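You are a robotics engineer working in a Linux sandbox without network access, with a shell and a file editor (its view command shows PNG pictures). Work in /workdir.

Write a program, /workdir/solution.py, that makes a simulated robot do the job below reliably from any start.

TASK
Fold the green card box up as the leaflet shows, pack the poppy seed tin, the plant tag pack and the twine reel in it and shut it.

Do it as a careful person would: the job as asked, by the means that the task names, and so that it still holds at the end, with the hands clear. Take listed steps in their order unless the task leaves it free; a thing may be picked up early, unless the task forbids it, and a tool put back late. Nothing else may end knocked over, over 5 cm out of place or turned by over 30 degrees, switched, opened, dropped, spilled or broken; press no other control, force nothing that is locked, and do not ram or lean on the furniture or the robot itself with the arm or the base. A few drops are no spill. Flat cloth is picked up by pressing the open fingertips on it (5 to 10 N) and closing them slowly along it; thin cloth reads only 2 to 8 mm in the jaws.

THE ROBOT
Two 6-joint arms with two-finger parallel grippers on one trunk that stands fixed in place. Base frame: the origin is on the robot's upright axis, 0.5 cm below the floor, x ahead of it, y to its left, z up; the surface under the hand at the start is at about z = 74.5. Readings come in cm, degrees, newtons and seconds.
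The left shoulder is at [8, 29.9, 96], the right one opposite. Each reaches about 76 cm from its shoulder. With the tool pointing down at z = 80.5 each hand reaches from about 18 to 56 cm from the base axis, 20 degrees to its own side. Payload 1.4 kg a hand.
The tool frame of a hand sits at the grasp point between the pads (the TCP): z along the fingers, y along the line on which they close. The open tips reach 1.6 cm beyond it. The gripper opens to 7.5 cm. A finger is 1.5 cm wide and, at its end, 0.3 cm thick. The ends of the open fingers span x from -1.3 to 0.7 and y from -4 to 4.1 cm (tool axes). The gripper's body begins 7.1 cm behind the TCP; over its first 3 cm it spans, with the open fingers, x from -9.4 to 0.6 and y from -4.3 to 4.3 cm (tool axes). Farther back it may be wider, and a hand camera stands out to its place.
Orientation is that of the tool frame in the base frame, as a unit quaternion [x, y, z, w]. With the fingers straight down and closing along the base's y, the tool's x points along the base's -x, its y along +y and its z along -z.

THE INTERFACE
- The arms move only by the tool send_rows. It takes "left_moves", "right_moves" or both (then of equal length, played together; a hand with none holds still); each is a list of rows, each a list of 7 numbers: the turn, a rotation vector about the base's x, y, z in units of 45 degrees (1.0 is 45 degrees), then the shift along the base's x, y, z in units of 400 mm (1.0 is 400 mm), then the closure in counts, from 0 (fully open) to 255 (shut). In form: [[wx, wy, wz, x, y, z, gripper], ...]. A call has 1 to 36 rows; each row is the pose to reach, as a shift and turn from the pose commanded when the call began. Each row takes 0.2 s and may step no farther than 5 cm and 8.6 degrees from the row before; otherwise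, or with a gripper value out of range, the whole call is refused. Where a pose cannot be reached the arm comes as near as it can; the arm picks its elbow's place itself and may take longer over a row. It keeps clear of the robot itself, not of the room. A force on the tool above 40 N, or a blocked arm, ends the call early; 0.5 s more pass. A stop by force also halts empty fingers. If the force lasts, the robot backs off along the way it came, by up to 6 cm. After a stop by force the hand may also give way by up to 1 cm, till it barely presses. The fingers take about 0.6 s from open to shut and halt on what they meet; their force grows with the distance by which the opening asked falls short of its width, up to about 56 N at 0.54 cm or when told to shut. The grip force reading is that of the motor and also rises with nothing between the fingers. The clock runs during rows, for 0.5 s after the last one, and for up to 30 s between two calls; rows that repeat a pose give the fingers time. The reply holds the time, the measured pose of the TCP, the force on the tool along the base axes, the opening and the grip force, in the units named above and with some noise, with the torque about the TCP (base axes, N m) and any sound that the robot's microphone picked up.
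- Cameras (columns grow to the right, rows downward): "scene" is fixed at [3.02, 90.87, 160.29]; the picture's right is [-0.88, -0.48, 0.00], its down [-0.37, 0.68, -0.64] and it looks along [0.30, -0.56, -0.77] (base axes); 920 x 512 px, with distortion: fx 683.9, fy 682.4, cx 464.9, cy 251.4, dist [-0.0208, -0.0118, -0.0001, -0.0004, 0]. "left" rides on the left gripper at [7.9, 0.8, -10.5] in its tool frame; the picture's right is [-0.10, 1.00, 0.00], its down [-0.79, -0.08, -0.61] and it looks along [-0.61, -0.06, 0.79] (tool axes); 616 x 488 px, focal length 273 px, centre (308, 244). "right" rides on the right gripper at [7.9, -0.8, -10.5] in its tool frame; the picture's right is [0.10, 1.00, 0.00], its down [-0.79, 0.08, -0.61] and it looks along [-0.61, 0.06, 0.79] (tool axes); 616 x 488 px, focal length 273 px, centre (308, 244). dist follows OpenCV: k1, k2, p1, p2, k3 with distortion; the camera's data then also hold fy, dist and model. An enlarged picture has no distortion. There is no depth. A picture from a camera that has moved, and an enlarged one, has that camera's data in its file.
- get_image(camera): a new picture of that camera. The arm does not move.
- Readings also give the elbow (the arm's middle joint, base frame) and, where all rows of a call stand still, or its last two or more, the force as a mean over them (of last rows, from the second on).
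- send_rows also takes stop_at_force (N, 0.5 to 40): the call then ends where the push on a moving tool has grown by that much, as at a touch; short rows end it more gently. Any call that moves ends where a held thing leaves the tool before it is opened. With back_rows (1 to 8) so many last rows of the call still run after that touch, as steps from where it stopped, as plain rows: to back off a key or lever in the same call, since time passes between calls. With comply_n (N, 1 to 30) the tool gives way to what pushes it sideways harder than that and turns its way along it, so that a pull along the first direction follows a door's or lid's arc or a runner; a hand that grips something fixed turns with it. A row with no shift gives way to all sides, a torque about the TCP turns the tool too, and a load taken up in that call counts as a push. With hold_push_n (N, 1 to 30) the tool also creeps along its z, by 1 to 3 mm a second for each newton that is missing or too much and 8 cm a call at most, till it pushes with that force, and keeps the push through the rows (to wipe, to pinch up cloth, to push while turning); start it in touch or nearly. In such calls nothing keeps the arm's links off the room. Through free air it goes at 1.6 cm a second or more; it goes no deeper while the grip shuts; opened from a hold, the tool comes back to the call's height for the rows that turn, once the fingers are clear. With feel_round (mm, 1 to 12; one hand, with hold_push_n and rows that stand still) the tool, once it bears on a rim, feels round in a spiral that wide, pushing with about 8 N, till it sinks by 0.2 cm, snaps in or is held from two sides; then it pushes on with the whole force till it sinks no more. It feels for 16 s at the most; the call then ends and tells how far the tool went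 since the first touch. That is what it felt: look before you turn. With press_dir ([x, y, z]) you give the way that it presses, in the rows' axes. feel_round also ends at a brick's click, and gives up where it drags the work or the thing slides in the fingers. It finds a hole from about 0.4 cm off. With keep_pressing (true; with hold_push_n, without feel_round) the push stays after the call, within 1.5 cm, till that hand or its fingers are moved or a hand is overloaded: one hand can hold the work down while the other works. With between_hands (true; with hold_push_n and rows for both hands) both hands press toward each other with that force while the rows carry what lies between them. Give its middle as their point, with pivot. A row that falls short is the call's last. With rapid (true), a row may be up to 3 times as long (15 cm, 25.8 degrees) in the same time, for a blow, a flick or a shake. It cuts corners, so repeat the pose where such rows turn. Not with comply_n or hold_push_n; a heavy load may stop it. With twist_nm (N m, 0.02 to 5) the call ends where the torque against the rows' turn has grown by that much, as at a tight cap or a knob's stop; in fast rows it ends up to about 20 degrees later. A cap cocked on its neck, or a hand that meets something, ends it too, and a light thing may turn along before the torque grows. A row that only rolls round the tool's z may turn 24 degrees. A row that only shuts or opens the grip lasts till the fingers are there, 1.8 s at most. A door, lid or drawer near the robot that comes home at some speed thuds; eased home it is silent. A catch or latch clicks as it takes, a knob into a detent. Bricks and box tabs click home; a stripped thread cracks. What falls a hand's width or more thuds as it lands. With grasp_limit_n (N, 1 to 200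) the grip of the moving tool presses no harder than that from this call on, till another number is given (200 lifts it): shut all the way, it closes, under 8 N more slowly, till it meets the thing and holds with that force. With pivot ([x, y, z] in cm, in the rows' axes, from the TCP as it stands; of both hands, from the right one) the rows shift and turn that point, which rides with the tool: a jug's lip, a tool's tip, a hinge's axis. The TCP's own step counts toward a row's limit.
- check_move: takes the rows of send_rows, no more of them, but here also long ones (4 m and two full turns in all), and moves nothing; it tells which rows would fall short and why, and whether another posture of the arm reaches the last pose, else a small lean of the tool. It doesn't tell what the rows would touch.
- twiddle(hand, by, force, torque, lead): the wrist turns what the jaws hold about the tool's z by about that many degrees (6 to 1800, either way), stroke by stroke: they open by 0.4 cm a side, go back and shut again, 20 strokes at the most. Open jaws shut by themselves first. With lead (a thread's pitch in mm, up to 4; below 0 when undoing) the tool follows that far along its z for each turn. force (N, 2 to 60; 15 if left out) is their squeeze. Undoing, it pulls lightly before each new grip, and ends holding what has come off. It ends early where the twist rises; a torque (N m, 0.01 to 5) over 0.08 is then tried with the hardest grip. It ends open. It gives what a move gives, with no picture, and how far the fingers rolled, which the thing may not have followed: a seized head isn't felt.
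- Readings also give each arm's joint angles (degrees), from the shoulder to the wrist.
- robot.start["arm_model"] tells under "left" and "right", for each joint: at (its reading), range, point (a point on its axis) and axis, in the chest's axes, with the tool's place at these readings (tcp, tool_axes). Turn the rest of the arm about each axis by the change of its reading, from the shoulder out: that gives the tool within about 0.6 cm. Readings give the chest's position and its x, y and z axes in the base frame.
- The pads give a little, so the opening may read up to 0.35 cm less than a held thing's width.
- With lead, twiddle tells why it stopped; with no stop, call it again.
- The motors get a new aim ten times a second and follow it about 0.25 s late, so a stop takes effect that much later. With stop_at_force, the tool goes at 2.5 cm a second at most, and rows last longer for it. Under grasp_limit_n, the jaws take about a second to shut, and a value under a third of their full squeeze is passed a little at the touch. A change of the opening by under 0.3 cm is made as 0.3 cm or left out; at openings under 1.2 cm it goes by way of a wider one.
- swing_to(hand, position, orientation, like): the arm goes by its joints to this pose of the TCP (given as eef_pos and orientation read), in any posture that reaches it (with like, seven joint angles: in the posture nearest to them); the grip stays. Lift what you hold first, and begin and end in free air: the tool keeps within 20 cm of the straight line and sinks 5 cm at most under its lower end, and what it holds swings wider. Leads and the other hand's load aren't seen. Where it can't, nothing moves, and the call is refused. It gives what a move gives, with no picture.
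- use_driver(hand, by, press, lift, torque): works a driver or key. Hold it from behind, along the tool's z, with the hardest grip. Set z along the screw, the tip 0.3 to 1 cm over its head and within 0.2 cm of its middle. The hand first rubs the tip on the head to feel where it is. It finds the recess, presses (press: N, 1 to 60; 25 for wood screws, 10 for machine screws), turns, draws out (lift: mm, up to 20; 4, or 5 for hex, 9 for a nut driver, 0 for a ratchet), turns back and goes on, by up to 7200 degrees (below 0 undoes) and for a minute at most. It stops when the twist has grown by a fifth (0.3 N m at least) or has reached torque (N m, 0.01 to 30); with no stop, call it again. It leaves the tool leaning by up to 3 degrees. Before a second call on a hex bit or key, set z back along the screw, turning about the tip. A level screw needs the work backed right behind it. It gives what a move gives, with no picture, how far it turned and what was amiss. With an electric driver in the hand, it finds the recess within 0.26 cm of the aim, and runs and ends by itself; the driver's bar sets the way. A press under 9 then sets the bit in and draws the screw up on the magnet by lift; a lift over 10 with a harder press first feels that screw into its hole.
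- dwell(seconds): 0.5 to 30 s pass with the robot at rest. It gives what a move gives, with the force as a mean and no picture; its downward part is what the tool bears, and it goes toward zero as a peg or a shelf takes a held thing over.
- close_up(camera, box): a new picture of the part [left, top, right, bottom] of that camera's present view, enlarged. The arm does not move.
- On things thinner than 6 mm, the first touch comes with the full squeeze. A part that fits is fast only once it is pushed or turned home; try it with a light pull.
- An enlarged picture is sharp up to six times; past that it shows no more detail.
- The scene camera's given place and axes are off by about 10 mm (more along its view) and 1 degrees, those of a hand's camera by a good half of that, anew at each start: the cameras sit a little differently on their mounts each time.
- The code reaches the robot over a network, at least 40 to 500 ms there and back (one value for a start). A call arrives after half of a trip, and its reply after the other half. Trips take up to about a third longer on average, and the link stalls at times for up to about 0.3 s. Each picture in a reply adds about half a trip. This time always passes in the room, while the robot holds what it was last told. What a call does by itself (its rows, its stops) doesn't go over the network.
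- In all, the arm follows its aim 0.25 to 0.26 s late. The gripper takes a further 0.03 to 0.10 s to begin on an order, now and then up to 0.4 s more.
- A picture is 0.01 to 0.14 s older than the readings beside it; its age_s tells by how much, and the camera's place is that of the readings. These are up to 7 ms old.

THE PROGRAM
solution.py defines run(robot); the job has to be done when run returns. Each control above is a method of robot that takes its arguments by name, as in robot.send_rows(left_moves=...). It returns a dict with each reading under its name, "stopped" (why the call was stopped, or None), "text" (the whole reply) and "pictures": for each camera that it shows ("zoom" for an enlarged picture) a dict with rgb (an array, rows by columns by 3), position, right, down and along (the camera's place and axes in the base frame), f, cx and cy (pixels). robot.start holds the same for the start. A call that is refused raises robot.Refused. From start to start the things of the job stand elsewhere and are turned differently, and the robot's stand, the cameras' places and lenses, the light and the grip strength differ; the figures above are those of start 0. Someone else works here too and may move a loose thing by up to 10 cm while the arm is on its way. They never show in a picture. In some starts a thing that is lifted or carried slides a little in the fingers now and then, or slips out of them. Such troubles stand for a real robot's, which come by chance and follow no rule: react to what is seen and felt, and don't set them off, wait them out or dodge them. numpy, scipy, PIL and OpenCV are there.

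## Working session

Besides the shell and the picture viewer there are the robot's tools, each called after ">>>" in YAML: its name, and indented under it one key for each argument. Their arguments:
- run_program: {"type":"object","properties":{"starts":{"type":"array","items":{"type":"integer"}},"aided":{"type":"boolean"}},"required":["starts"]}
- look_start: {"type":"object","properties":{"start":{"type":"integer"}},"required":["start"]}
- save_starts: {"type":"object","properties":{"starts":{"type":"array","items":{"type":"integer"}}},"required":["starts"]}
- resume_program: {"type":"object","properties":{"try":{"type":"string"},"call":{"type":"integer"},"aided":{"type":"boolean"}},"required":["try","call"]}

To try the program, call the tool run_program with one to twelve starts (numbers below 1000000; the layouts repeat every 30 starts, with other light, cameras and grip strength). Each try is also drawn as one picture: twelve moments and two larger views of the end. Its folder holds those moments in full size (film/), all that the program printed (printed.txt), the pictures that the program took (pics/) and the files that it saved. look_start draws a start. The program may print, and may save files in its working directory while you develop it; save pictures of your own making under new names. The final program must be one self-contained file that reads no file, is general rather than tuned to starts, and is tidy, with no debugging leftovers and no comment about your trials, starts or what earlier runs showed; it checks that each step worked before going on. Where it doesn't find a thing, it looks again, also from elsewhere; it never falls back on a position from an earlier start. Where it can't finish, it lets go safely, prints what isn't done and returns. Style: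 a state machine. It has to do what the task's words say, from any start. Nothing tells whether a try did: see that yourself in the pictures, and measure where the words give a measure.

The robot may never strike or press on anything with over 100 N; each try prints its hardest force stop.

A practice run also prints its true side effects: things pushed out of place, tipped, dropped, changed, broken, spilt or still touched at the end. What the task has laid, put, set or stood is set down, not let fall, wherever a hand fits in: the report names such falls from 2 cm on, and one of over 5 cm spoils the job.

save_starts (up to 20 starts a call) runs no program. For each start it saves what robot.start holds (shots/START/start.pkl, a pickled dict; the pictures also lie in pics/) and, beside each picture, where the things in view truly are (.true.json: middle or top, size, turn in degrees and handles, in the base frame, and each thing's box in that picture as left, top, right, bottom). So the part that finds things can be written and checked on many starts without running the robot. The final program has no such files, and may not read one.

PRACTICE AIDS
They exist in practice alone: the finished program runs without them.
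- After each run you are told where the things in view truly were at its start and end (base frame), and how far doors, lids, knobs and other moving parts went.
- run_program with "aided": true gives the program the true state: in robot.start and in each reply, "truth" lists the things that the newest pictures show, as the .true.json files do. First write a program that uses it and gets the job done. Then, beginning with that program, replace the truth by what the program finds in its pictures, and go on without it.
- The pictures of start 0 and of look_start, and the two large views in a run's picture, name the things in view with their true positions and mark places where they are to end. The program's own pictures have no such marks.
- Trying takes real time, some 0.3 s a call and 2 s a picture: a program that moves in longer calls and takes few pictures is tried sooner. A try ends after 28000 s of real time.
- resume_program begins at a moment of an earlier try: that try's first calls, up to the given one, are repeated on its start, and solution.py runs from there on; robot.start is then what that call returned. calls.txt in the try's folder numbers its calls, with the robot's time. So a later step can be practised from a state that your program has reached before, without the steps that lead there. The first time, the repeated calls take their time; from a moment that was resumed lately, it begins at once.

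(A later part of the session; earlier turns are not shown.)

```bash
cd /workdir; cat dev/job.py; cat dev/aid.py
```

```text
# ---------------------------------------------------------------- the job

SLOTS = {TIN: (2.6, 4.4), PACK: (-2.3, 0.0), REEL: (2.6, -4.2)}
LID_SHAPES = [{"back": 49, "lid": 42}, {"back": 88, "lid": 80}, {"back": 88, "lid": 93}]


class Job(Dev):
    """The states of the job. Each returns the state to go on with: the next one only once its step is seen to be done."""

    def __init__(s, bot):
        super().__init__(bot)
        s.tray, s.tray_y, s.interrupted, s.presses = None, None, None, 0

    def reached(s, panel, angle):
        """Whether a crease stands at this angle; from now on each look measures it afresh."""
        s.shapes = [{panel: 2}]
        return s.box.angles[panel] > angle

    def find_blank(s):
        views = [View(s.bot.picture(camera)) for camera in ("scene", "left", "right")]
        s.box = search_box(views, Box(np.eye(3), np.array([0, 0, 74.5])))
        s.look(s.left)
        return s.find_tray

    def find_tray(s):
        """The goods lie in a row on the tray; the work keeps to the left of that row."""
        s.goods = {}
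        for name in (REEL, TIN):
            if name not in s.goods:
                s.spot(name, [s.box.p - 27 * Y, s.box.p - 40 * Y])
        reel, tin = s.goods[REEL].p, s.goods[TIN].p
        s.tray = (reel + tin) / 2
        s.tray_y = s.tray[1] + min(0.76 * abs(reel[1] - tin[1]), 1.6)
        s.traynote()
        return s.place_blank

    def place_blank(s):
        turn, place = -azimuth(s.box.R[:, 0]), np.array([36.5, s.tray_y + 23.8])
        if abs(turn) > 35:
            place = np.array([38, s.tray_y + 25])
        off = np.linalg.norm(place - s.box.p[:2])
        if s.calibrated and off < 1.6 and abs(turn) < 4 and s.box.p[1] > place[1] - 0.8:
            return s.right_side
        if not s.calibrated and off < 2.5 and abs(turn) < 8:
            return s.calibrate
        if np.linalg.norm(s.box.p[:2] - [6, -30]) > 67 and off > 2:
            s.aside(s.right)
            s.drag([s.left], place, 0)
        else:
            s.drag([s.left, s.right], place, np.clip(turn, -40, 40))
        s.aside(s.right)
        s.look(s.left)
        return s.place_blank

    def calibrate(s):
        sightings = {arm: [] for arm in s.bot.arms}

        def sight(arm, near):
            _, (view,), fitting, sought = fit_box([arm.view()], s.box, (0.001,) * 4, None, (3, 2), (40, 30, 20, 12, 8, 5, 3, 3, 3))
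            if fitting > max(30, 0.3 * sought):
                sightings[arm].append((arm.q(), view, 14 * Z if near else view.R.T @ (s.box.p - view.p)))
        for arm in s.bot.arms:
            s.aim(arm, s.box.p)
            sight(arm, False)
            for (u, v, z), posture in CALIBRATION_POSES:
                inward = heading(azimuth([6 - s.box.p[0], 30 * arm.side - s.box.p[1]]))
                way, = s.within_reach(arm, lambda extra: [dict(p=s.box.at(u, v * arm.side, z) + inward * extra / 4, R=s.T(arm, *posture, extra), gap=7.5)], 46)
                arm.move(*s.travel(arm, way), rest=1)
                sight(arm, True)
            s.aside(arm)
            sight(arm, False)
        if min(map(len, sightings.values())) < 4:
            return s.find_blank
        s.box, misfit = calibrate(sightings, s.box)
        s.calibrated = misfit < 4
        s.calnote(misfit)
        s.look(s.left)
        return s.find_tray

    def raise_side(s, arm):
        """Prise a side's edge off the table and fold the side up."""
        panel = sided("side", arm.side)
        for _ in range(3):
            if s.box.angles[panel] < 8:
                s.prise_side(arm)
        if s.box.angles[panel] >= 8:
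            s.fold_side(arm)

    def right_side(s):
        if s.reached("side-", 70):
            return s.left_side
        s.hold(s.left, 1.5, 3, (160, 26, 97), 24, (0, -5))
        s.raise_side(s.right)
        return s.right_side

    def left_side(s):
        if s.reached("side+", 70):
            return s.left_front_ear
        s.hold(s.right, 1.5, 2.5, (170, 32, 96), 24, (0, 5))
        s.raise_side(s.left)
        return s.left_side

    def left_front_ear(s):
        if s.reached("fear+", 55):
            return s.right_front_ear
        s.slide(s.left, (44, s.tray_y + 20.5), 0)
        s.hold(s.right, 1.5, 2.5, (170, 32, 96), 24, (0, 5))
        s.fold_front_ear(s.left)
        return s.left_front_ear

    def right_front_ear(s):
        if s.reached("fear-", 55):
            return s.front_crease
        s.hold(s.left, 2.0, 4.0, (168, 24, 82), 27, (-7, 0))
        s.fold_front_ear(s.right)
        return s.right_front_ear

    def front_crease(s):
        if s.reached("front", 15):
            return s.front_wall
        s.let_go(s.left)
        s.tilt_front(s.left)
        return s.front_crease

    def front_wall(s):
        s.shapes = [{"front": 52, "top": 52, "inner": 60}, {"front": 45, "top": 10, "inner": 5}]
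        if s.box.angles["front"] < 75:
            s.hold(s.left, 4.5, 8.3, (173, 7, 263), 22, (-3, 0), 7.5)
            s.bot.clicks, s.presses = 0, 0
            s.roll_front(s.right)
        elif s.bot.clicks >= 2 or s.presses >= 2:
            s.box = s.box.but({"front": 89.5, "top": 90, "inner": 90})
            return s.left_back_ear
        else:
            s.hold(s.left, 3.5, 5.5, (173, 20, 90), 12)
        s.lock_front(s.right)
        s.presses += 1
        s.right.move(dict(p=s.box.at(-4, -12, 8)))
        s.aside(s.right)
        s.look(s.left)
        return s.front_wall

    def left_back_ear(s):
        if s.reached("bear+", 78):
            return s.right_back_ear
        s.slide(s.left, (35, s.tray_y + 21), 0)
        s.hold(s.right, -2.5, 4, (180, 28, 90), 10)
        s.fold_back_ear(s.left)
        return s.left_back_ear

    def right_back_ear(s):
        if s.reached("bear-", 78):
            return s.back_wall
        s.hold(s.left, -2.5, 4, (180, 28, 90), 10)
        s.fold_back_ear(s.right)
        return s.right_back_ear

    def back_wall(s):
        if s.reached("back", 25):
            return s.left_wing
        s.let_go(s.left)
        s.tilt_back(s.left)
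        return s.back_wall

    def left_wing(s):
        if s.reached("wing+", 80):
            return s.right_wing
        s.slide(s.left, (31.5, max(9, s.tray_y + 20)), 16)
        s.fold_flap(s.left, "wing+", (19.8, 11.2), -1, 157, 12, -50, 3 * Y)
        return s.left_wing

    def right_wing(s):
        if s.reached("wing-", 80):
            return s.lid_flap
        s.slide(s.left, (32.5, max(16, s.tray_y + 21)), -42)
        s.fold_flap(s.left, "wing-", (19.8, -11.2), 1, 157, -10, 0)
        return s.right_wing

    def lid_flap(s):
        if s.reached("tuck", 55):
            return s.pack_tin
        s.slide(s.left, (32.5, max(16, s.tray_y + 21)), -44)
        s.fold_flap(s.right, "tuck", (25.5, -4.5), 1, 130, -24, 8, sink=8)
        return s.lid_flap

    def packed(s, name):
        """Whether one of the goods is seen to lie in the box; if not, it is put there."""
        s.shapes = []
        s.slide(s.left, (35, max(10, s.tray_y + 19.5)), 0, 3)
        known = [s.goods[name].p] if name in s.goods else []
        if s.leeway(s.spot(name, known + [s.tray, s.box.p, s.box.at(0, -13), s.box.at(-10, 0)])) > 0:
            return True
        there = s.free_place(name, SLOTS[name])
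        arm, take, put = s.grips(name, there)
        s.pick_up(arm, name, take)
        s.put_down(arm, name, put)
        s.goods[name] = there
        s.aside(s.right)
        s.look(s.left)
        return False

    def pack_tin(s):
        return s.pack_tags if s.packed(TIN) else s.pack_tin

    def pack_tags(s):
        return s.pack_reel if s.packed(PACK) else s.pack_tags

    def pack_reel(s):
        return s.shut_lid if s.packed(REEL) else s.pack_reel

    def lid_turn(s):
        """How far the lid has come round from lying open: 180 degrees when it is shut."""
        return s.box.angles["back"] + s.box.angles["lid"]

    def shut_lid(s):
        s.shapes = LID_SHAPES
        if s.lid_turn() > 160:
            return s.finish if s.lid_turn() > 175 else s.press_home
        s.slide(s.left, (38, max(11.5, s.tray_y + 20)), 0, 1.5)
        s.aside(s.left)
        s.hold_front_wall(s.right)
        s.bring_lid_over(s.left)
        return s.tuck_flap

    def tuck_flap(s):
        entered = s.tuck_in(s.left)
        s.leave_front_wall(s.right)
        if entered:
            s.free_flap(s.left)
            return s.press_home
        s.watch(s.right)
        s.hold_front_wall(s.right)
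        return s.tuck_flap

    def press_home(s):
        s.press_lid(s.left)
        s.aside(s.right)
        s.look(s.left)
        return s.shut_lid

    def recover(s):
        """Get the hands free and see how things stand, then take the interrupted step up again."""
        s.release()
        if s.interrupted != "find_blank":
            for arm in sorted(s.bot.arms, key=lambda arm: (arm.tip()[0] - s.box.p)[1] * arm.side):
                s.aside(arm)
            s.look(s.left)
        return s.shut_lid if s.interrupted in ("tuck_flap", "press_home") else getattr(s, s.interrupted)

    def finish(s):
        s.park(s.left)
        s.park(s.right)
import pickle, builtins, time
TRUE = {'left side': 'side+', 'right side': 'side-', 'left front ear': 'fear+', 'right front ear': 'fear-', 'left back ear': 'bear+', 'right back ear': 'bear-', 'front wall': 'front', 'wall top': 'top', 'inner wall': 'inner', 'back wall': 'back', 'lid': 'lid', 'left lid wing': 'wing+', 'right lid wing': 'wing-', 'lid flap': 'tuck', 'tuck': 'tuck'}
LOG = []; SEEN = {}; SAVES = {}; LOOKS = []; DRY = False
def print(*a):
    if not DRY:
        with open('notes.txt', 'a') as f: builtins.print(*a, file=f)
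    if a and a[0] in ('END',): builtins.print(*a)
def truth_box(truth):
    T = {t['name']: t for t in truth}
    if 'green card box' not in T: return None
    ref = {'left side': (0, 9.66), 'right side': (0, -9.66), 'front wall': (-6.66, 0), 'back wall': (6.66, 0)}
    A = [(0, 0)]; B = [T['green card box']['centre']]
    for k, v in ref.items():
        if 'green card box ' + k in T: A.append(v); B.append(T['green card box ' + k]['pivot'])
    A = np.array(A, float); B = np.array(B); a = A - A.mean(0); b = B[:, :2] - B[:, :2].mean(0)
    yaw = math.atan2((a[:, 0] * b[:, 1] - a[:, 1] * b[:, 0]).sum(), (a * b).sum()) if len(A) > 2 else math.radians(T['green card box']['yaw'] + 90)
    z = (B[:, 2].mean() + np.mean(T['green card box']['foot_top_z'])) / 2
    return Box(Rz(yaw), np.r_[B[:, :2].mean(0) - Rz(yaw)[:2, :2] @ A.mean(0), z], {**dict.fromkeys(PANELS, 0.), **{TRUE[t['name'][15:]]: t['now'] for t in truth if t['name'][15:] in TRUE}})
class DevBot(Bot):
    n = 0; truth = []; tag = ''; npic = 0
    def call(s, name, **args):
        r = Bot.call(s, name, **args); s.n += 1
        if name == 'check_move':
            if 'short' in r['text'] and SEEN.get('chk') != s.n - 1: print('CHECK', s.n, r['text'][:130])
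            SEEN['chk'] = s.n
            return r
        if r.get('truth'): s.truth = list({**{t['name']: t for t in s.truth}, **{t['name']: t for t in r['truth']}}.values())
        s.npic += name == 'get_image'
        LOG.append((s.n, name, s.tag, {k: v for k, v in r.items() if k != 'pictures'}, {c: {a: b for a, b in p.items() if a != 'rgb'} for c, p in (r.get('pictures') or {}).items()} if name == 'get_image' else {},
                    {a.name: dict(q=joints_of(r, a.name) if a.name + '_joint angles' in r else a.q(), aim=a.aim, off=a.off, mount=a.mount, gap=a.gap) for a in s.arms}))
        extra = [l for l in r.get('text', '').split('\n') if l and 'joints allow' not in l and not l.startswith(('time_s', 'left_', 'right_', 'chest', 'stops so far'))]
        if extra and name in ('send_rows', 'dwell'): print('TEXT', s.n, str(extra).replace('; the commanded pose is now the measured one', '').replace('the held thing left the tool', 'left'))
        return r
    def angles(s):
        return {TRUE.get(t['name'][15:], t['name']): t['now'] for t in s.truth if 'now' in t}
class Dev(Moves):
    shift = (np.eye(3), np.zeros(3))
    def note(s, tag, arm):
        if DRY: return
        p = s.box.R.T @ (arm.tip()[0] - s.box.p); e = s.box.R.T @ (arm.tip()[0] - arm.target()[0]); r = s.bot.last
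        b = [t for t in s.bot.truth if t['name'] == 'green card box']
        now = {k: round(v) for k, v in s.bot.angles().items()}
        if b: now['box'] = (*b[0]['centre'][:2], b[0]['yaw'] + 90, b[0]['tilt'])
        ch = ['%s %s' % kv for kv in now.items() if SEEN.get(kv[0], 0) != kv[1]]; SEEN.update(now)
        print(s.bot.n, tag, arm.name[0], p.round(1), 'e', e.round(1), 'F', np.round(r[arm.name + '_ft_force']).astype(int), 'g', r[arm.name + '_opening'], *ch)
    def calnote(s, misfit):
        t = truth_box(s.bot.truth)
        if t: s.shift = s.box.R @ t.R.T, s.box.p - t.p
        print('CAL', round(misfit, 2), s.shift[1].round(2), round(azimuth(s.shift[0][:, 0]), 1), [np.r_[a.off, a.mount].round(1) for a in s.bot.arms])
    def see(s, views, pose, shapes):
        if DRY:
            s.box = s.box.but({k: 14 for sh in shapes for k in sh if 'side' in k and not s.box.angles[k]}); return True
        prior = s.box
        box, share = locate_box(views, s.box, pose, (0.3, 0.15) if s.calibrated else (3, 0.7), shapes)
        t = truth_box(s.bot.truth); msg = ''; loose = {k for sh in shapes for k in sh}
        if t:
            t = Box(s.shift[0] @ t.R, t.p + s.shift[1], t.angles)
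            msg = 'err %s %.1f %s' % ((box.p - t.p)[:2].round(1), azimuth((box.R @ t.R.T)[:, 0]), ' '.join('%s %.0f/%.0f' % (k, box.angles[k], t.angles[k]) for k in NAMES if k in loose or abs(box.angles[k] - t.angles[k]) > 5))
        LOOKS.append(dict(tag=s.bot.tag, npic=s.bot.npic, cams=[(v.R, v.p, v.f) for v in views], prior=vars(prior), true=t and vars(t), pose=pose, loose=shapes, cal=s.calibrated))
        print(s.bot.n, 'LOOK', len(LOOKS) - 1, '%.2f' % share, box.p[:2].round(1), round(azimuth(box.R[:, 0])), msg or ' '.join('%s %.0f' % (k, box.angles[k]) for k in NAMES if k in loose or abs(box.angles[k] - prior.angles[k]) > 5))
        if CHEAT and s.calibrated:
            s.box = Box(t.R, np.r_[t.p[:2], s.box.p[2]], {k: (v or .01) if box.angles[k] else 0. for k, v in t.angles.items()}); return True
        if share > .45: s.box = box
        return share > .45
    def goodnote(s, found):
        T = {t['name']: t for t in s.bot.truth}
        if not DRY: print(s.bot.n, 'GOODS', np.round(SCORES, 1), *['%s %s%s' % (n[-4:], (s.box.R.T @ (g.p - s.box.p))[:2].round(1), ' e%s' % (g.p - T[n]['centre'] - s.shift[1])[:2].round(1) if n in T else '') for n, g in found.items()])
    def gripnote(s, arm, lean, take, put):
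        print('GRIP', arm.name, lean, *['%.1f yaw %.0f' % (w[0], azimuth(w[1]['R'][:, 0])) for w in (take, put)], (s.box.R.T @ (put[1]['p'] - s.box.p)).round(1))
    def traynote(s):
        if s.bot.truth: print('TRAY', round(s.tray_y, 1), round(s.true_tray(), 1))
    def true_thing(s, name):
        t = [t for t in s.bot.truth if t['name'] == name]
        t = t[0] if t else dict(centre=[{'t': 57, 'po': 41, 'pl': 49}[name[:1 + (name[0] == 'p')]], s.tray_y, 0], size=[3.5 if 'tag' in name else 5] * 2, yaw=-90, foot_top_z=[s.box.p[2] + .25, 0])
        return np.r_[t['centre'][:2], t['foot_top_z'][0]] + s.shift[1], min(t['size'][:2]), t['yaw'] + 90 if 'tag' in name else None
    def true_tray(s):
        P = np.array([s.true_thing(n)[0][:2] for n in SLOTS]); return np.polyval(np.polyfit(*P.T, 1), P[:, 0].mean() + np.array([-13, 13])).max()
    def save(s, name, k):
        st = dict(name=name, n=s.bot.n, clicks=s.bot.clicks, box=s.box and vars(s.box), holder=s.holder and s.holder.name, extra={k: v for k, v in vars(s).items() if k not in ('bot', 'box', 'holder', 'left', 'right', 'goods', 'carrying')}, goods={k: tuple(v) for k, v in s.goods.items()}, carrying=s.carrying and (s.carrying[0].name, s.carrying[1]),
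                  arms={a.name: {k: v for k, v in vars(a).items() if k != 'bot'} for a in s.bot.arms}, truth=s.bot.truth, last={k: v for k, v in s.bot.last.items() if k != 'pictures'})
        SAVES[name + (str(k) if k > 1 else '')] = pickle.dumps(st); s.bot.tag = name; print('==', name, k, s.bot.n, 't', s.bot.last.get('time_s'))
    def load(s, st):
        s.box = Box(**st['box']); s.bot.n = st['n']; s.bot.clicks = st['clicks']; s.bot.truth = st['truth']; vars(s).update(st['extra']); s.goods = {k: Thing(*v) for k, v in st['goods'].items()}; s.carrying = st['carrying'] and (getattr(s, st['carrying'][0]), st['carrying'][1]); s.holder = st['holder'] and getattr(s, st['holder'])
        for a in s.bot.arms: vars(a).update(st['arms'][a.name])
def run(robot):
    np.set_printoptions(suppress=True, linewidth=200)
    if RESUME:
        st = pickle.loads(bytes.fromhex(RESUME)); robot.start = {**st['last'], **robot.start}
        s = Job(DevBot(robot)); s.load(st); state = getattr(s, st['name'])
    else:
        s = Job(DevBot(robot)); s.bot.truth = robot.start.get('truth', []); state = s.find_blank
    if DRY: state = DRY(s)
    tries = {}
    try:
        while state:
            name = state.__name__; tries[name] = tries.get(name, 0) + 1
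            s.save(name, tries[name])
            if name == UNTIL: break
            if tries[name] > {'place_blank': 14, 'recover': 8}.get(name, 5): print('FAIL', name); break
            try:
                state = state()
            except (Trouble, robot.Refused) as e:
                if DRY: raise
                print('FAIL', name, s.bot.n, repr(e)[:200])
                if name != 'recover': s.interrupted = name
                state = s.recover
        print('END', {k: v for k, v in tries.items() if v > 2 or k == 'recover'}, name)
    finally:
        if not DRY:
            for n, d in (('log', LOG), ('saves', SAVES), ('looks', LOOKS)): pickle.dump(d, open(n + '.pkl', 'wb'))
```

```bash
cd /workdir; cat dev/see.py; cat dev/model.py; cat dev/cal.py
```

```text
# ---------------------------------------------------------------- seeing the box

HELD, FREE, UNKNOWN = (0.2, 0.2, 0.01, 1), (2, 2, 0.01, 5), (3, 3, 1, 10)  # how far the box may be off: x, y, z, turn


class View:
    """A picture with its camera's axes R (right, down, along) and place p."""

    def __init__(s, pic, R=None, p=None):
        s.rgb, s.f, s.centre = pic["rgb"], pic["f"], np.array([pic["cx"], pic["cy"]]) - 0.5
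        s.R = np.array([pic["right"], pic["down"], pic["along"]], float).T if R is None else R
        s.p = np.array(pic["position"], float) if p is None else p
        if "dist" in pic:
            lens, plain = (np.array([[s.f, 0, s.centre[0]], [0, fy, s.centre[1]], [0, 0, 1]]) for fy in (pic["fy"], s.f))
            s.rgb = cv2.undistort(np.ascontiguousarray(s.rgb), lens, np.array(pic["dist"], float), None, plain)
        red, green, _ = cv2.split(cv2.GaussianBlur(s.rgb.astype("f4"), (0, 0), 0.8))
        s.excess, s.light = green - red, green + red + 20

    def pixels(s, points):
        d = (points - s.p) @ s.R
        return d[..., :2] / np.maximum(d[..., 2:], 0.1) * s.f + s.centre

    def read(s, image, pixels):
        xy = np.clip(pixels, -9, 9999).astype("f4")
        return cv2.remap(image, xy[..., 0], xy[..., 1], cv2.INTER_LINEAR)

    def shows(s, pixels, border=4):
        return ((pixels > border) & (pixels < np.array(s.rgb.shape[1::-1]) - 1 - border)).all(-1)

    def nudged(s, change):
        """The same picture from a camera turned about a point 14 cm ahead (degrees) and shifted."""
        view = copy.copy(s)
        view.R = rotv(np.radians(change[:3])) @ s.R
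        view.p = s.p + 14 * (s.R[:, 2] - view.R[:, 2]) + change[3:]
        return view


def outline_samples():
    """Points along every panel's outline: panel, place, outward normal, and the crease there (-1 at a cut, -2 at a slit)."""
    rows = []
    for i, name in enumerate(NAMES):
        poly = np.array(PANELS[name][3])
        for a, b in zip(poly, np.roll(poly, -1, 0)):
            length = np.linalg.norm(b - a)
            normal, count = np.array([b[1] - a[1], a[0] - b[0]]) / length, int(length / 0.4)
            for t in (np.arange(count) + 0.5) / max(count, 1):
                p, crease = a + (b - a) * t, -1
                for j, other in enumerate(NAMES):
                    near, far = inside(PANELS[other][3], p + np.outer([0.05, 0.5], normal))
                    if near and (PANELS[name][0] == other or PANELS[other][0] == name):
                        crease = max(i, j)
                    elif (near or far) and crease == -1:
                        crease = -2
                rows.append((i, [*p, 0], [*normal, 0], crease))
    return [np.array(column) for column in zip(*rows)]


EDGE_PANEL, EDGE_POINT, EDGE_NORMAL, EDGE_CREASE = outline_samples()


def visible_edges(box, view):
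    """The outline points at which this view should show green card ending: their numbers, places, pixels and normals."""
    Rs, ps = map(np.array, zip(*[box.frame(name) for name in NAMES]))
    eyes = np.einsum("ki,kij->kj", view.p - ps, Rs)
    R, eye = Rs[EDGE_PANEL], eyes[EDGE_PANEL] - EDGE_POINT
    points = ps[EDGE_PANEL] + np.einsum("nij,nj->ni", R, EDGE_POINT + HALF * np.sign(eye[:, 2:]) * Z)
    normals = np.einsum("nij,nj->ni", R, EDGE_NORMAL)
    folds = np.array([box.angles[name] for name in NAMES] + [max(box.angles.values()), 180])[EDGE_CREASE]
    pixels = view.pixels(points)
    seen = (folds > 45) & ((EDGE_CREASE < 0) | (eye[:, 2] < 0)) & view.shows(pixels) & (np.abs(eye[:, 2]) > 0.08 * np.linalg.norm(eye, axis=1))
    for k, name in enumerate(NAMES):
        local = (points - ps[k]) @ Rs[k]
        behind = np.flatnonzero(seen & (local[:, 2] * np.sign(eyes[k, 2]) < -0.05) & (EDGE_PANEL != k))
        local = local[behind]
        seen[behind] &= ~inside(PANELS[name][3], (local + (eyes[k] - local) * local[:, 2:] / (local[:, 2:] - eyes[k, 2]))[:, :2])
    points, pixels, normals = points[seen], pixels[seen], normals[seen]
    along = view.pixels(points + 0.01 * np.cross(R[seen, :, 2], normals)) - pixels
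    out = along[:, ::-1] * [1, -1] / (np.linalg.norm(along, axis=1)[:, None] + 1e-9)
    out *= np.sign(((view.pixels(points + 0.01 * normals) - pixels) * out).sum(1))[:, None]
    return np.flatnonzero(seen), points, pixels, out


def face_ends(view, pixels, out, reach):
    """How far out from each pixel the green ends or changes its shade; infinite where it doesn't within reach."""
    steps = np.arange(-reach - 2.5, reach + 2.51, 0.5)
    line = pixels[:, None] + out[:, None] * steps[:, None]
    excess, light = view.read(view.excess, line), view.read(view.light, line)

    def peaks(slope, least):
        return (slope[:, 1:-1] >= np.maximum(slope[:, :-2], slope[:, 2:])) & (slope[:, 1:-1] > least)
    green, before, after, steps = excess > 0.08 * light, excess[:, 1:-9], excess[:, 8:-2], steps[5:-5]
    ends = peaks(excess[:, 2:-6] - excess[:, 6:-2], 3) & (after < 0.65 * before)
    shades = peaks(np.abs(light[:, 2:-6] - light[:, 6:-2]), 0.12 * light[:, 5:-5]) & green[:, 9:-1]
    cost = np.minimum(np.where(ends, np.clip(after / (np.abs(before) + 1), 0, 1), np.inf), np.where(shades, 0.4, np.inf))
    cost = np.where(green[:, 1:-9] & view.shows(line[:, 5:-5]), cost + np.abs(steps) / reach, np.inf)
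    return np.where(np.isfinite(cost).any(1), steps[cost.argmin(1)], np.inf)


def face_map(box, view):
    """For every second pixel of a view, the number of the panel that it should show, or -1."""
    shape = view.light[::2, ::2].shape
    faces, nearest = np.full(shape, -1), np.full(shape, np.inf)
    for k, name in enumerate(NAMES):
        R, p = box.frame(name)
        p = p + R[:, 2] * math.copysign(HALF, (view.p - p) @ R[:, 2])
        corners = view.pixels(p + np.array(PANELS[name][3]) @ R[:, :2].T)
        rows, columns = np.nonzero(cv2.fillPoly(np.zeros(shape, "u1"), [np.round(corners * 4).astype("i4")], 1, shift=3))
        rays = np.c_[(np.c_[columns, rows] * 2 - view.centre) / view.f, np.ones(len(rows))] @ view.R.T
        depth = np.abs((p - view.p) @ R[:, 2] / (rays @ R[:, 2] + 1e-9))
        nearer = depth < nearest[rows, columns]
        faces[rows[nearer], columns[nearer]], nearest[rows[nearer], columns[nearer]] = k, depth[nearer]
    return faces


def mismatch(box, views):
    """How many pixels speak against this box: green beside it, no green on it, or uneven shade within a panel."""
    total = 0.0
    for view in views:
        faces, light = face_map(box, view), view.light[::2, ::2]
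        green = view.excess[::2, ::2] > 0.08 * light
        total += (green & (faces < 0)).sum() + (~green & (faces >= 0) & (light > 90)).sum()
        for k in np.unique(faces[green & (faces >= 0)]):
            shade = np.log(light[green & (faces == k)])
            total += np.minimum(((shade - np.median(shade)) / 0.5) ** 2, 0.8).sum()
    return total


def fit_box(views, box, pose=(2, 2, 0.01, 5), creases=None, camera=(0.3, 0.15), reaches=(24, 16, 10, 6, 4, 3, 3)):
    """Fit the model's outline to the views. pose, creases and camera say how far each may be off (cm, degrees).

    Returns the box, the views with corrected cameras, and how many outline points fit and were looked for."""
    spread = np.r_[pose, [(creases or {}).get(name, 0.01) for name in NAMES], np.tile(np.repeat(camera, 3), len(views))]
    x, first = np.zeros(len(spread)), 4 + len(NAMES)

    def state():
        angles = {name: box.angles[name] + d for name, d in zip(NAMES, x[4:first])}
        return Box(rot(Z, x[3]) @ box.R, box.p + x[:3], angles), [v.nudged(c) for v, c in zip(views, x[first:].reshape(-1, 6))]
    for reach in reaches:
        now, cameras = state()
        axes, pivots = now.creases()
        rows, errors = [np.zeros((0, len(x)))], [np.zeros(0)]
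        for k, view in enumerate(cameras):
            index, points, pixels, out = visible_edges(now, view)
            if len(index) == 0:
                continue
            d = (points - view.p) @ view.R
            pull = np.c_[out, -(out * d[:, :2]).sum(1) / d[:, 2]] * view.f / d[:, 2:] @ view.R.T
            J = np.zeros((len(index), len(x)))
            J[:, :3], J[:, 3] = pull, np.radians(np.cross(points - now.p, pull)[:, 2])
            J[:, 4:first] = np.radians((np.cross(points[:, None] - pivots, pull[:, None]) * axes).sum(2)) * HANGS_ON[EDGE_PANEL[index]]
            J[:, first + 6 * k:first + 6 * k + 6] = -np.c_[np.radians(np.cross(points - view.p - 14 * view.R[:, 2], pull)), pull]
            rows.append(J)
            errors.append(face_ends(view, pixels, out, reach))
        error = np.concatenate(errors)
        J, e, step = np.vstack(rows)[np.isfinite(error)], error[np.isfinite(error)], np.zeros(len(x))
        for width in reach * np.array([1, 0.6, 0.4, 0.4]):
            weight = 1 / (1 + ((e - J @ step) / width) ** 2) ** 2 / (reach / 2) ** 2
            step = np.linalg.solve((J.T * weight) @ J + np.diag(spread ** -2.0), (J.T * weight) @ e - x / spread ** 2)
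        x = x + step
    return (*state(), (np.abs(error) < 1.6).sum(), len(error))


def search_box(views, box):
    """The shift and turn on the table at which the box's silhouette covers most green."""
    cell, corner = 0.5, np.array([-15.0, -50.0])
    grid = np.stack(np.meshgrid(np.arange(240), np.arange(300)), -1) * cell + corner
    maps = []
    for view in views:
        evidence = np.where(view.excess > 0.1 * view.light, 1.0, -1.0 * (view.light > 160)).astype("f4")
        maps.append(view.read(evidence, view.pixels(np.dstack([grid, np.full(grid.shape[:2], box.p[2])]))))
    best = -np.inf, box
    for turn in range(-180, 180, 10):
        trial, score = box.moved(turn=turn), 0
        for view, evidence in zip(views, maps):
            shape = np.zeros((141, 141), "f4")
            for name in NAMES:
                rays = np.array([trial.on(name, *c) for c in PANELS[name][3]]) - view.p
                flat = (view.p + rays * (box.p[2] - view.p[2]) / np.minimum(rays[:, 2:], -1) - box.p)[:, :2]
                cv2.fillPoly(shape, [np.round(flat / cell + 70).astype("i4")], 1)
            score = score + cv2.matchTemplate(evidence, 1.5 * shape - 0.5 * cv2.dilate(shape, np.ones((9, 9))), cv2.TM_CCORR)
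        _, top, _, place = cv2.minMaxLoc(score)
        if top > best[0]:
            best = top, trial.moved(np.r_[corner + (np.array(place) + 70) * cell - box.p[:2], 0])
    return best[1]


def locate_box(views, box, pose, camera, shapes):
    """The box as the views show it, and the share of its outline that fits.

    shapes are other crease angles to start from; the creases named in them may stand anywhere."""
    loose = [name for name in NAMES if any(name in shape for shape in shapes)]
    creases = {name: 20 if name in loose else 3 if box.angles[name] else 0.01 for name in NAMES}

    def fit(start, reaches=(24, 16, 10, 6, 4, 3, 3)):
        found, cameras, fitting, sought = fit_box(views, start, pose, creases, camera, reaches)
        return mismatch(found, cameras) - fitting + 0.4 * sought, found, cameras, fitting / max(sought, 100)

    def best(*fits):
        return min(fits, key=lambda one: one[0])
    result = best(*[fit(box.but(shape)) for shape in ({}, *shapes)])
    if result[3] < 0.65:
        pose = np.maximum(pose, FREE)
        elsewhere = best(*[fit(search_box(views, box.but(shape))) for shape in ({}, *shapes)])
        if elsewhere[0] < result[0] - 200:
            result = elsewhere
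    for name in loose:
        trials = [result[1].but({name: angle}) for angle in range(2, 150, 6)]
        result = best(result, fit(min(trials, key=lambda trial: mismatch(trial, result[2])), (6, 4, 3, 3)))
    result[1].angles.update({name: 0.0 for name in NAMES if creases[name] < 1})
    return result[1], result[3]


def finger_tips(views):
    """Pixels of the two open fingertips, which stay dark in all pictures of a hand's camera."""
    bright = np.max([cv2.GaussianBlur(view.rgb.max(2).astype("f4"), (0, 0), 0.6) for view in views], 0)
    tips = []
    for left in (207, 355):
        part = cv2.resize(bright[180:260, left:left + 50], None, fx=8, fy=8, interpolation=cv2.INTER_CUBIC)
        labels, _ = ndimage.label(part < (np.percentile(part[480:], 15) + np.median(part[:200])) / 2)
        ys, xs = np.nonzero(labels == np.bincount(labels[-8:].ravel(), minlength=2)[1:].argmax() + 1)
        tips.append([left + (xs[ys < ys.min() + 20].mean() + 0.5) / 8, 180 + (np.sort(ys)[10] + 0.5) / 8])
    return np.array(tips)

HALF = 0.15
def mirror(poly):
    return [(u, -v) for u, v in poly][::-1]
def both(half):
    return half + mirror(half)
_SIDE = [(6.32, 9.66), (6.32, 14.39), (-6.32, 14.39), (-6.32, 9.66)]
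_FEAR = [(-6.32, 10.01), (-6.32, 14.19), (-10.25, 14.19), (-12.23, 13.17), (-12.23, 10.01)]
_BEAR = [(11.7, 10.01), (11.7, 13.22), (9.7, 14.2), (6.32, 14.2), (6.32, 10.01)]
_WING = [(22.97, 9.24), (21.44, 13.17), (16.25, 13.17), (14.83, 12.49), (13.57, 11.71), (12.65, 10.87), (12.14, 10.01), (11.96, 9.24)]
# name: parent, a point of the crease, its axis, outline (counter-clockwise, in the flat blank)
PANELS = {
    "base": (None, None, None, both([(6.66, 9.66), (-6.66, 9.66)])),
    "side+": ("base", (0, 9.66), (1, 0), _SIDE),
    "side-": ("base", (0, -9.66), (-1, 0), mirror(_SIDE)),
    "fear+": ("side+", (-6.32, 0), (0, 1), _FEAR),
    "fear-": ("side-", (-6.32, 0), (0, 1), mirror(_FEAR)),
    "bear+": ("side+", (6.32, 0), (0, -1), _BEAR),
    "bear-": ("side-", (6.32, 0), (0, -1), mirror(_BEAR)),
    "front": ("base", (-6.66, 0), (0, 1), both([(-6.66, 9.8), (-11.36, 9.8)])),
    "top": ("front", (-11.36, 0), (0, 1), both([(-11.36, 9.38), (-12.04, 9.35)])),
    "inner": ("top", (-12.04, 0), (0, 1), both([(-12.04, 9.35), (-16.41, 9.07), (-16.41, 7.04), (-16.71, 6.89), (-16.71, 3.74), (-16.41, 3.57)])),
    "back": ("base", (6.66, 0), (0, -1), both([(11.37, 9.66), (6.66, 9.66)])),
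    "lid": ("back", (11.37, 0), (0, -1), both([(23.71, 9.24), (11.37, 9.24)])),
    "wing+": ("lid", (0, 9.24), (1, 0), _WING),
    "wing-": ("lid", (0, -9.24), (-1, 0), mirror(_WING)),
    "tuck": ("lid", (23.71, 0), (0, -1), both([(27.53, 7.61), (23.71, 8.75)])),
}
NAMES = list(PANELS)


def chain(name):
    return [name] + chain(PANELS[name][0]) if PANELS[name][0] else []


HANGS_ON = np.array([[crease in chain(name) for crease in NAMES] for name in NAMES])


class Box:
    """Pose of the base panel and the angle of every crease."""

    def __init__(self, R, p, angles=None):
        self.R, self.p = R, p
        self.angles = dict(angles or dict.fromkeys(PANELS, 0.0))

    def but(self, angles, keep="base"):
        """The box with some creases at other angles while one panel keeps its place."""
        shape = Box(np.eye(3), np.zeros(3), {**self.angles, **angles})
        (R0, p0), (R1, p1) = self.frame(keep), shape.frame(keep)
        return Box(R0 @ R1.T, p0 - R0 @ R1.T @ p1, shape.angles)

    def moved(self, shift=0.0, turn=0.0):
        return Box(rot(Z, turn) @ self.R, self.p + shift, self.angles)

    def at(self, u, v, z=0.0):
        return self.p + self.R @ [u, v, z]

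    def frame(self, name):
        """Turn and shift that take a point of the flat blank to where this panel has it."""
        parent, point, axis, _ = PANELS[name]
        if parent is None:
            return self.R, self.p
        R, p = self.frame(parent)
        turn, c = rot([*axis, 0], self.angles[name]), np.array([*point, 0.0])
        return R @ turn, p + R @ (c - turn @ c)

    def on(self, name, u, v, z=0.0):
        R, p = self.frame(name)
        return p + R @ [u, v, z]

    def surface(self, name):
        """Points all over a panel."""
        poly, (R, p) = np.array(PANELS[name][3]), self.frame(name)
        grid = np.stack(np.meshgrid(*(np.linspace(low + 0.01, high - 0.01, 2 + int(3 * (high - low))) for low, high in zip(poly.min(0), poly.max(0)))), -1).reshape(-1, 2)
        return p + grid[inside(poly, grid)] @ R[:, :2].T

    def creases(self):
        """Axis and a point of every panel's crease."""
        rows = [(self.frame(name)[0] @ [*axis, 0], self.on(name, *point)) if point else (Z, self.p) for name, (_, point, axis, _) in PANELS.items()]
        return map(np.array, zip(*rows))

CALIBRATION_POSES = [((2, 7, 9), (180, 40, 90)), ((-3, 2, 8), (130, 15, 150)), ((4, -2, 9), (215, 12, 215)), ((0, 12, 8), (180, 0, 90))]


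def calibrate(sightings, box):
    """Set the arms' joint offsets and camera mounts from sightings of the flat blank; returns the blank and the misfit.

    A sighting holds the joint angles, the view as fitted to the blank, and the point it fixes best, in the camera's axes."""
    tips = {arm: finger_tips([view for _, view, _ in seen]) for arm, seen in sightings.items()}

    def misfit(x):
        turn, out = rot(Z, x[24]), []
        for arm, y in zip(sightings, (x[:12], x[12:24])):
            out += [y[:6] / 1.2, y[6:9] / 0.5, y[9:] / 0.6]
            for q, view, ahead in sightings[arm]:
                R, p = arm.camera(q, y[:6], y[6:])
                out += [np.degrees(logr(turn @ view.R @ R.T)) / 0.3,
                        (x[25:] + turn @ (view.p + view.R @ ahead - box.p) - p - R @ ahead) / (0.1 + 0.004 * np.linalg.norm(ahead))]
            d = (TIP_MARKS - CAM_P[arm.name] - y[9:]) @ (rotv(np.radians(y[6:9])) @ CAM_R[arm.name])
            out.append((d[:, :2] / d[:, 2:] * view.f + view.centre + 0.5 - tips[arm]).ravel() / 0.5)
        return np.concatenate(out)
    fit = least_squares(misfit, np.r_[np.zeros(25), box.p], loss="soft_l1", f_scale=2.5)
    for arm, y in zip(sightings, (fit.x[:12], fit.x[12:24])):
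        arm.off, arm.mount = y[:6], y[6:]
    return box.moved(fit.x[25:] - box.p, fit.x[24]), np.mean(fit.fun ** 2)
```

```bash
cd /workdir; cat mk.py nt.sh nl.sh last.py an.py; ls; ls runs 2>/dev/null | tail -12; cat dev/vt.py
```

```text
"""mk.py [until] [run step]: builds solution.py for practice"""
import os,sys,glob,pickle
until=sys.argv[1] if len(sys.argv)>1 else 'fin'; res=''
if len(sys.argv)>3:
    d=sorted(glob.glob('runs/'+sys.argv[2]+'*'))[0]; b=pickle.load(open(d+'/saves.pkl','rb'))[sys.argv[3]]; res=b.hex(); print('try',d.split('/')[-1],'call',pickle.loads(b)['n'])
src=''.join(open('dev/%s.py'%n).read()+'\n' for n in open('dev/order.txt').read().split())
open('solution.py','w').write(src+'\nUNTIL=%r\nRESUME=%r\nCHEAT=%r\n'%(until,res,bool(os.environ.get('CHEAT'))))
compile(src,'solution.py','exec')
#!/bin/bash
# nt.sh RUN START 'state k' lines [width]
sed -n "/^== $3 /,\$p" runs/$1_start$2/notes.txt | head -${4:-20} | sed -E 's/ (fear[+-]|top|inner) [0-9]+\/[0-9]+//g; s/  +/ /g; s/\[ /[/g' | cut -c1-${5:-150}
#!/bin/bash
# nl.sh from count [width]: notes of the latest run
d=$(ls runs | tail -1); echo $d; sed -E 's/ (fear[+-]|top|inner) [0-9]+\/[0-9]+//g; s/  +/ /g; s/\[ /[/g' runs/$d/notes.txt | cut -c1-${3:-150} | tail -n +$1 | head -$2
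import sys,glob
from mont import *
d=sys.argv[1] if '/' in sys.argv[1] else sorted(glob.glob('runs/'+sys.argv[1]+'*'))[-1]
f=sorted(glob.glob(d+'/pics/*.png'))
sel=eval('f['+sys.argv[2]+']') if ':' in sys.argv[2] else [f[int(i)] for i in sys.argv[2].split(',')]
montage(sel,int(sys.argv[3]) if len(sys.argv)>3 else 3,'m.png',float(sys.argv[4]) if len(sys.argv)>4 else 1,[x.split('/')[-1][:-4] for x in sel])
"""an.py RUN: anomalies in the notes of a run's starts"""
import sys,glob,re
for d in sorted(glob.glob('runs/'+sys.argv[1]+'*')):
    try: L=open(d+'/notes.txt').read().split('\n')
    except FileNotFoundError: continue
    print('#',d[5:]); st=''
    for l in L:
        if l.startswith('=='):
            st=l.split()[1]
            if int(l.split()[2])>2 and st not in('place_blank',): print('  ',l[:40])
        m=re.match(r'\d+ LOOK \d+ ([\d.]+) .*?(?:err \[ *(\S+) +(\S+?) *\] (\S+)|$)',l)
        if m and (float(m[1])<.55 or m[2] and (max(abs(float(m[2])),abs(float(m[3])))>.75 or abs(float(m[4]))>2) and st not in('find_blank','place_blank','shut_lid')): print('  ',st,l[:130])
        if l.startswith(('FAIL','END')) or l.startswith('TEXT') and 'click' not in l and not l.endswith("left']"): print('  ',st,l[:150])
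__pycache__
an.py
dev
last.py
lg.py
m.png
mk.py
mk.sh
mont.py
nl.sh
nt.sh
old
pics
rec.sh
rect.png
runs
shots
solution.py
start0
089_start20
090_start20
091_start20
092_start2
093_start0
093_start12
093_start18
093_start19
093_start27
093_start35
093_start37
093_start58
"""vt.py [run globs]: offline test of locate_box;  vt.py show RUN:k ... draws"""
import sys,pickle,glob,os,time,multiprocessing as mp
for n in 'base kin model see'.split(): exec(open('dev/%s.py'%n).read())
cv2.setNumThreads(1); np.set_printoptions(suppress=True,linewidth=200)
def pics_of(d):
    f=sorted(glob.glob(d+'/pics/*.png'),key=lambda x:int(x.split('/')[-1].split('_')[0]))
    n=sum(e[1]=='get_image' for e in pickle.load(open(d+'/log.pkl','rb')))
    return f[len(f)-n:]
def cases(globs):
    out=[]
    for g in globs:
        for d in sorted(glob.glob('runs/'+g+'*')):
            if not os.path.exists(d+'/looks.pkl'): continue
            P=pics_of(d)
            for k,L in enumerate(pickle.load(open(d+'/looks.pkl','rb'))): out.append(dict(L,id='%s:%d'%(d[5:].replace('start',''),k),files=P[L['npic']-len(L['cams']):L['npic']]))
    return out
def views_of(L):
    return [View(dict(rgb=cv2.imread(f)[...,::-1],f=c[2],cx=308,cy=244),c[0],c[1]) for f,c in zip(L['files'],L['cams'])]
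def shapes(L):
    l=L['loose'] or {}
    if not isinstance(l,dict): return l
    if L['tag'] in('lid','finish'): return [dict(back=48,lid=40,tuck=78),dict(back=86,lid=55,tuck=60)]
    if L['id']=='068_25:14' or 'top' in l: return [dict(front=52,top=52,inner=60),dict(front=45,top=10,inner=5)]
    return [{k:2} for k in l]
def one(L):
    t0=time.time(); V=views_of(L); t=Box(**L['true'])
    b,good=locate_box(V,Box(**L['prior']),L['pose'],(0.3,0.15),shapes(L)); good*=100; n=100
    return L['id'],L['tag'],good,n,(b.p-t.p)[:2],azimuth((b.R@t.R.T)[:,0]),{k:(b.angles[k],t.angles[k]) for k in NAMES},{k for s in shapes(L) for k in s},time.time()-t0
def draw(v,box,col,im):
    _,_,px,_=visible_edges(box,v)
    for x,y in px: cv2.circle(im,(int(x*3+1),int(y*3+1)),1,col,-1)
if __name__=='__main__' and sys.argv[1:2]==['show']:
    sys.path.insert(0,'.'); from mont import montage; ims=[]
    for a in sys.argv[2:]:
        L=[c for c in cases([a[:3]]) if c['id']==a][0]; V=views_of(L); b=locate_box(V,Box(**L['prior']),L['pose'],(0.3,0.15),shapes(L))[0]
        for v in V:
            im=cv2.resize((255*(v.rgb[...,::-1]/255.)**.6).astype('u1'),None,fx=3,fy=3,interpolation=cv2.INTER_CUBIC); draw(v,b,(0,0,255),im)
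            c=(v.pixels(b.at(4,0,3))*3).astype(int); x,y=np.clip(c-[380,280],0,[1848-760,1464-560]); ims.append(im[y:y+560,x:x+760])
    montage(ims,2,'m.png')
elif __name__=='__main__':
    C=[c for c in cases(sys.argv[1:] or ['068','069','07']) if c['cal'] and c['true']]
    with mp.Pool(2) as p: R=p.map(one,C)
    for i,tag,good,n,dp,da,A,loose,t in R:
        bad=' '.join('%s %.0f/%.0f'%(k,*v) for k,v in A.items() if abs(v[0]-v[1])>(8 if k in loose else 12))
        if bad or np.abs(dp).max()>.7 or abs(da)>1.5: print(i,tag,'%d/%d'%(good,n),dp.round(1),round(da,1),bad)
    print(len(R),'pos',np.percentile([np.linalg.norm(r[4]) for r in R],[50,90,99]).round(2),'loose',np.percentile([abs(r[6][k][0]-r[6][k][1]) for r in R for k in r[7]],[50,80,90]).round(1),'share',np.percentile([r[2]/r[3] for r in R],[1,10,50]).round(2),'t',np.mean([r[8] for r in R]).round(2))
```

```bash
cd /workdir; grep LOOK runs/093_start18/notes.txt | cut -c1-130 | head -40; ls runs/093_start18/pics | wc -l
```

```text
9 LOOK 0 0.75 [41.3  8.5] -1 err [ 0.1 -0.3] 0.3 
26 LOOK 1 0.80 [36.6  6.2] 1 err [ 0.1 -0.5] 0.3 
64 LOOK 2 0.76 [36.3  6.6] 0 err [-0.1 -0.1] -0.0 
97 LOOK 3 0.77 [36.3  6.6] 0 err [-0.1 -0. ] -0.0 
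130 LOOK 4 0.78 [36.3  6.7] 0 err [-0.1  0. ] 0.0 
172 LOOK 5 0.83 [36.3  6.8] 0 err [-0.1  0.1] 0.0 side- 8/9
214 LOOK 6 0.77 [36.3  6.8] 0 err [-0.1  0.2] 0.1 side- 80/82
242 LOOK 7 0.49 [36.3  6.7] 0 err [-0.1  0. ] 0.0 side+ 6/6
264 LOOK 8 0.48 [36.3  6.7] 0 err [-0.1 -0. ] -0.0 side+ 33/33
290 LOOK 9 0.30 [36.3  6.7] 0 err [-0.1 -0. ] -0.1 side+ 80/82
294 LOOK 10 0.43 [36.1  6.6] 0 err [-0.3 -0.1] 0.1 side+ 81/82
298 LOOK 11 0.30 [36.4  6.5] 1 err [-0.1 -0.3] 0.1 side+ 105/82
316 LOOK 12 0.66 [36.3  6.6] 0 err [-0.1 -0.1] -0.1 side+ 81/82
330 LOOK 13 0.67 [44.4  2. ] -1 err [-0.1  0.1] 0.2 fear+ 3/-1
354 LOOK 14 0.40 [44.5  2. ] -1 err [-0.   0.1] 0.2 fear+ 72/72
358 LOOK 15 0.47 [44.4  1.8] -1 err [-0.1 -0.3] 0.2 fear+ 72/72
382 LOOK 16 0.75 [44.5  2. ] -1 err [ 0.  -0.1] -0.1 fear- 66/66
401 LOOK 17 0.68 [44.  2.] -2 err [-0.2  0.1] -0.1 front 24/24
474 LOOK 18 0.66 [44.3  2. ] -2 err [0.1 0.1] -0.3 front 89/89 top 63/89 inner 98/90
488 LOOK 19 0.64 [35.5  3.6] -1 err [-0.   0.2] -0.1 bear+ 1/1
514 LOOK 20 0.49 [35.4  3.3] -1 err [-0.1 -0.3] 0.1 bear+ 95/94
542 LOOK 21 0.76 [35.7  3.6] -1 err [0.1 0.2] -0.0 bear- 97/95 top 82/89
563 LOOK 22 0.61 [35.7  4.3] -2 err [-0.1  0. ] 0.2 top 78/89 back 33/33
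577 LOOK 23 0.64 [31.3  9.2] 15 err [-0.1  0.2] -0.1 fear- 84/90 top 75/89 wing+ 2/1
596 LOOK 24 0.67 [31.5 13.5] -36 err [-0. -0.] 0.4 top 80/89 inner 98/90 wing+ 111/95
610 LOOK 25 0.65 [32.7 16. ] -43 err [-0.  0.] 0.3 top 79/89 inner 98/90 wing+ 106/95 wing- 0/0
627 LOOK 26 0.68 [32.9 16.4] -43 err [0.  0.1] 0.2 top 79/89 inner 98/90 wing+ 103/94 wing- 90/91
644 LOOK 27 0.73 [32.4 16.7] -35 err [0.  0.2] 0.3 top 80/89 inner 100/90 tuck 78/78
658 LOOK 28 0.63 [35.2 10.2] 0 err [-0.   0.1] 0.0 top 78/89 inner 100/90
713 LOOK 29 0.55 [36.2 10.3] -5 err [ 0.2 -0.1] -0.8 bear+ 92/86 bear- 99/94 front 84/89 top 77/89 inner 101/90
780 LOOK 30 0.54 [36.  10.4] -5 err [ 0.2 -0. ] -0.8 top 76/89 inner 101/90
815 LOOK 31 0.50 [36.  10.4] -5 err [ 0.2 -0. ] -0.8 bear- 100/94 top 75/89 inner 102/90
832 LOOK 32 0.58 [38.  11.5] 0 err [-0.1  0.2] -0.0 bear- 104/94 top 73/89 inner 102/90 back 31/30 lid -2/-1
893 LOOK 33 0.19 [36.4 11.3] 0 err [2.5 0.2] -0.4 top 73/90 inner 102/89 back -1/28 lid 58/-2 tuck 82/73
900 LOOK 34 0.17 [49.9  9.9] -112 err [16.1 -1.2] -112.6 fear- 83/90 top 73/90 inner 102/89 back 88/28 lid 129/-2 tuck 84/73
905 LOOK 35 0.44 [34.  11.1] 0 err [ 0.1 -0.1] 0.2 top 75/90 inner 102/89 back 2/28 lid 40/-2 tuck 91/73
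921 LOOK 36 0.13 [50.5 11.3] 129 err [16.6  0.2] 128.9 fear- 85/90 top 73/90 inner 102/89 back 87/28 lid 85/-2 tuck 86/73
926 LOOK 37 0.18 [49.3 11.6] 123 err [15.5  0.5] 123.1 top 73/90 inner 102/89 back 101/28 lid 70/-2 tuck 85/73
931 LOOK 38 0.37 [34.  11.1] 0 err [0.1 0. ] 0.0 top 75/90 inner 103/89 back 5/28 lid 38/-2 tuck 90/73
947 LOOK 39 0.19 [49.5 11.9] 123 err [15.6  0.8] 122.8 top 73/90 inner 102/89 back 104/28 lid 67/-2 tuck 84/73
338
```

```bash
cd /workdir; python3 dev/vt.py show 093_18:9 093_18:14 093_18:6 093_18:20
```

```text
(no output)
```

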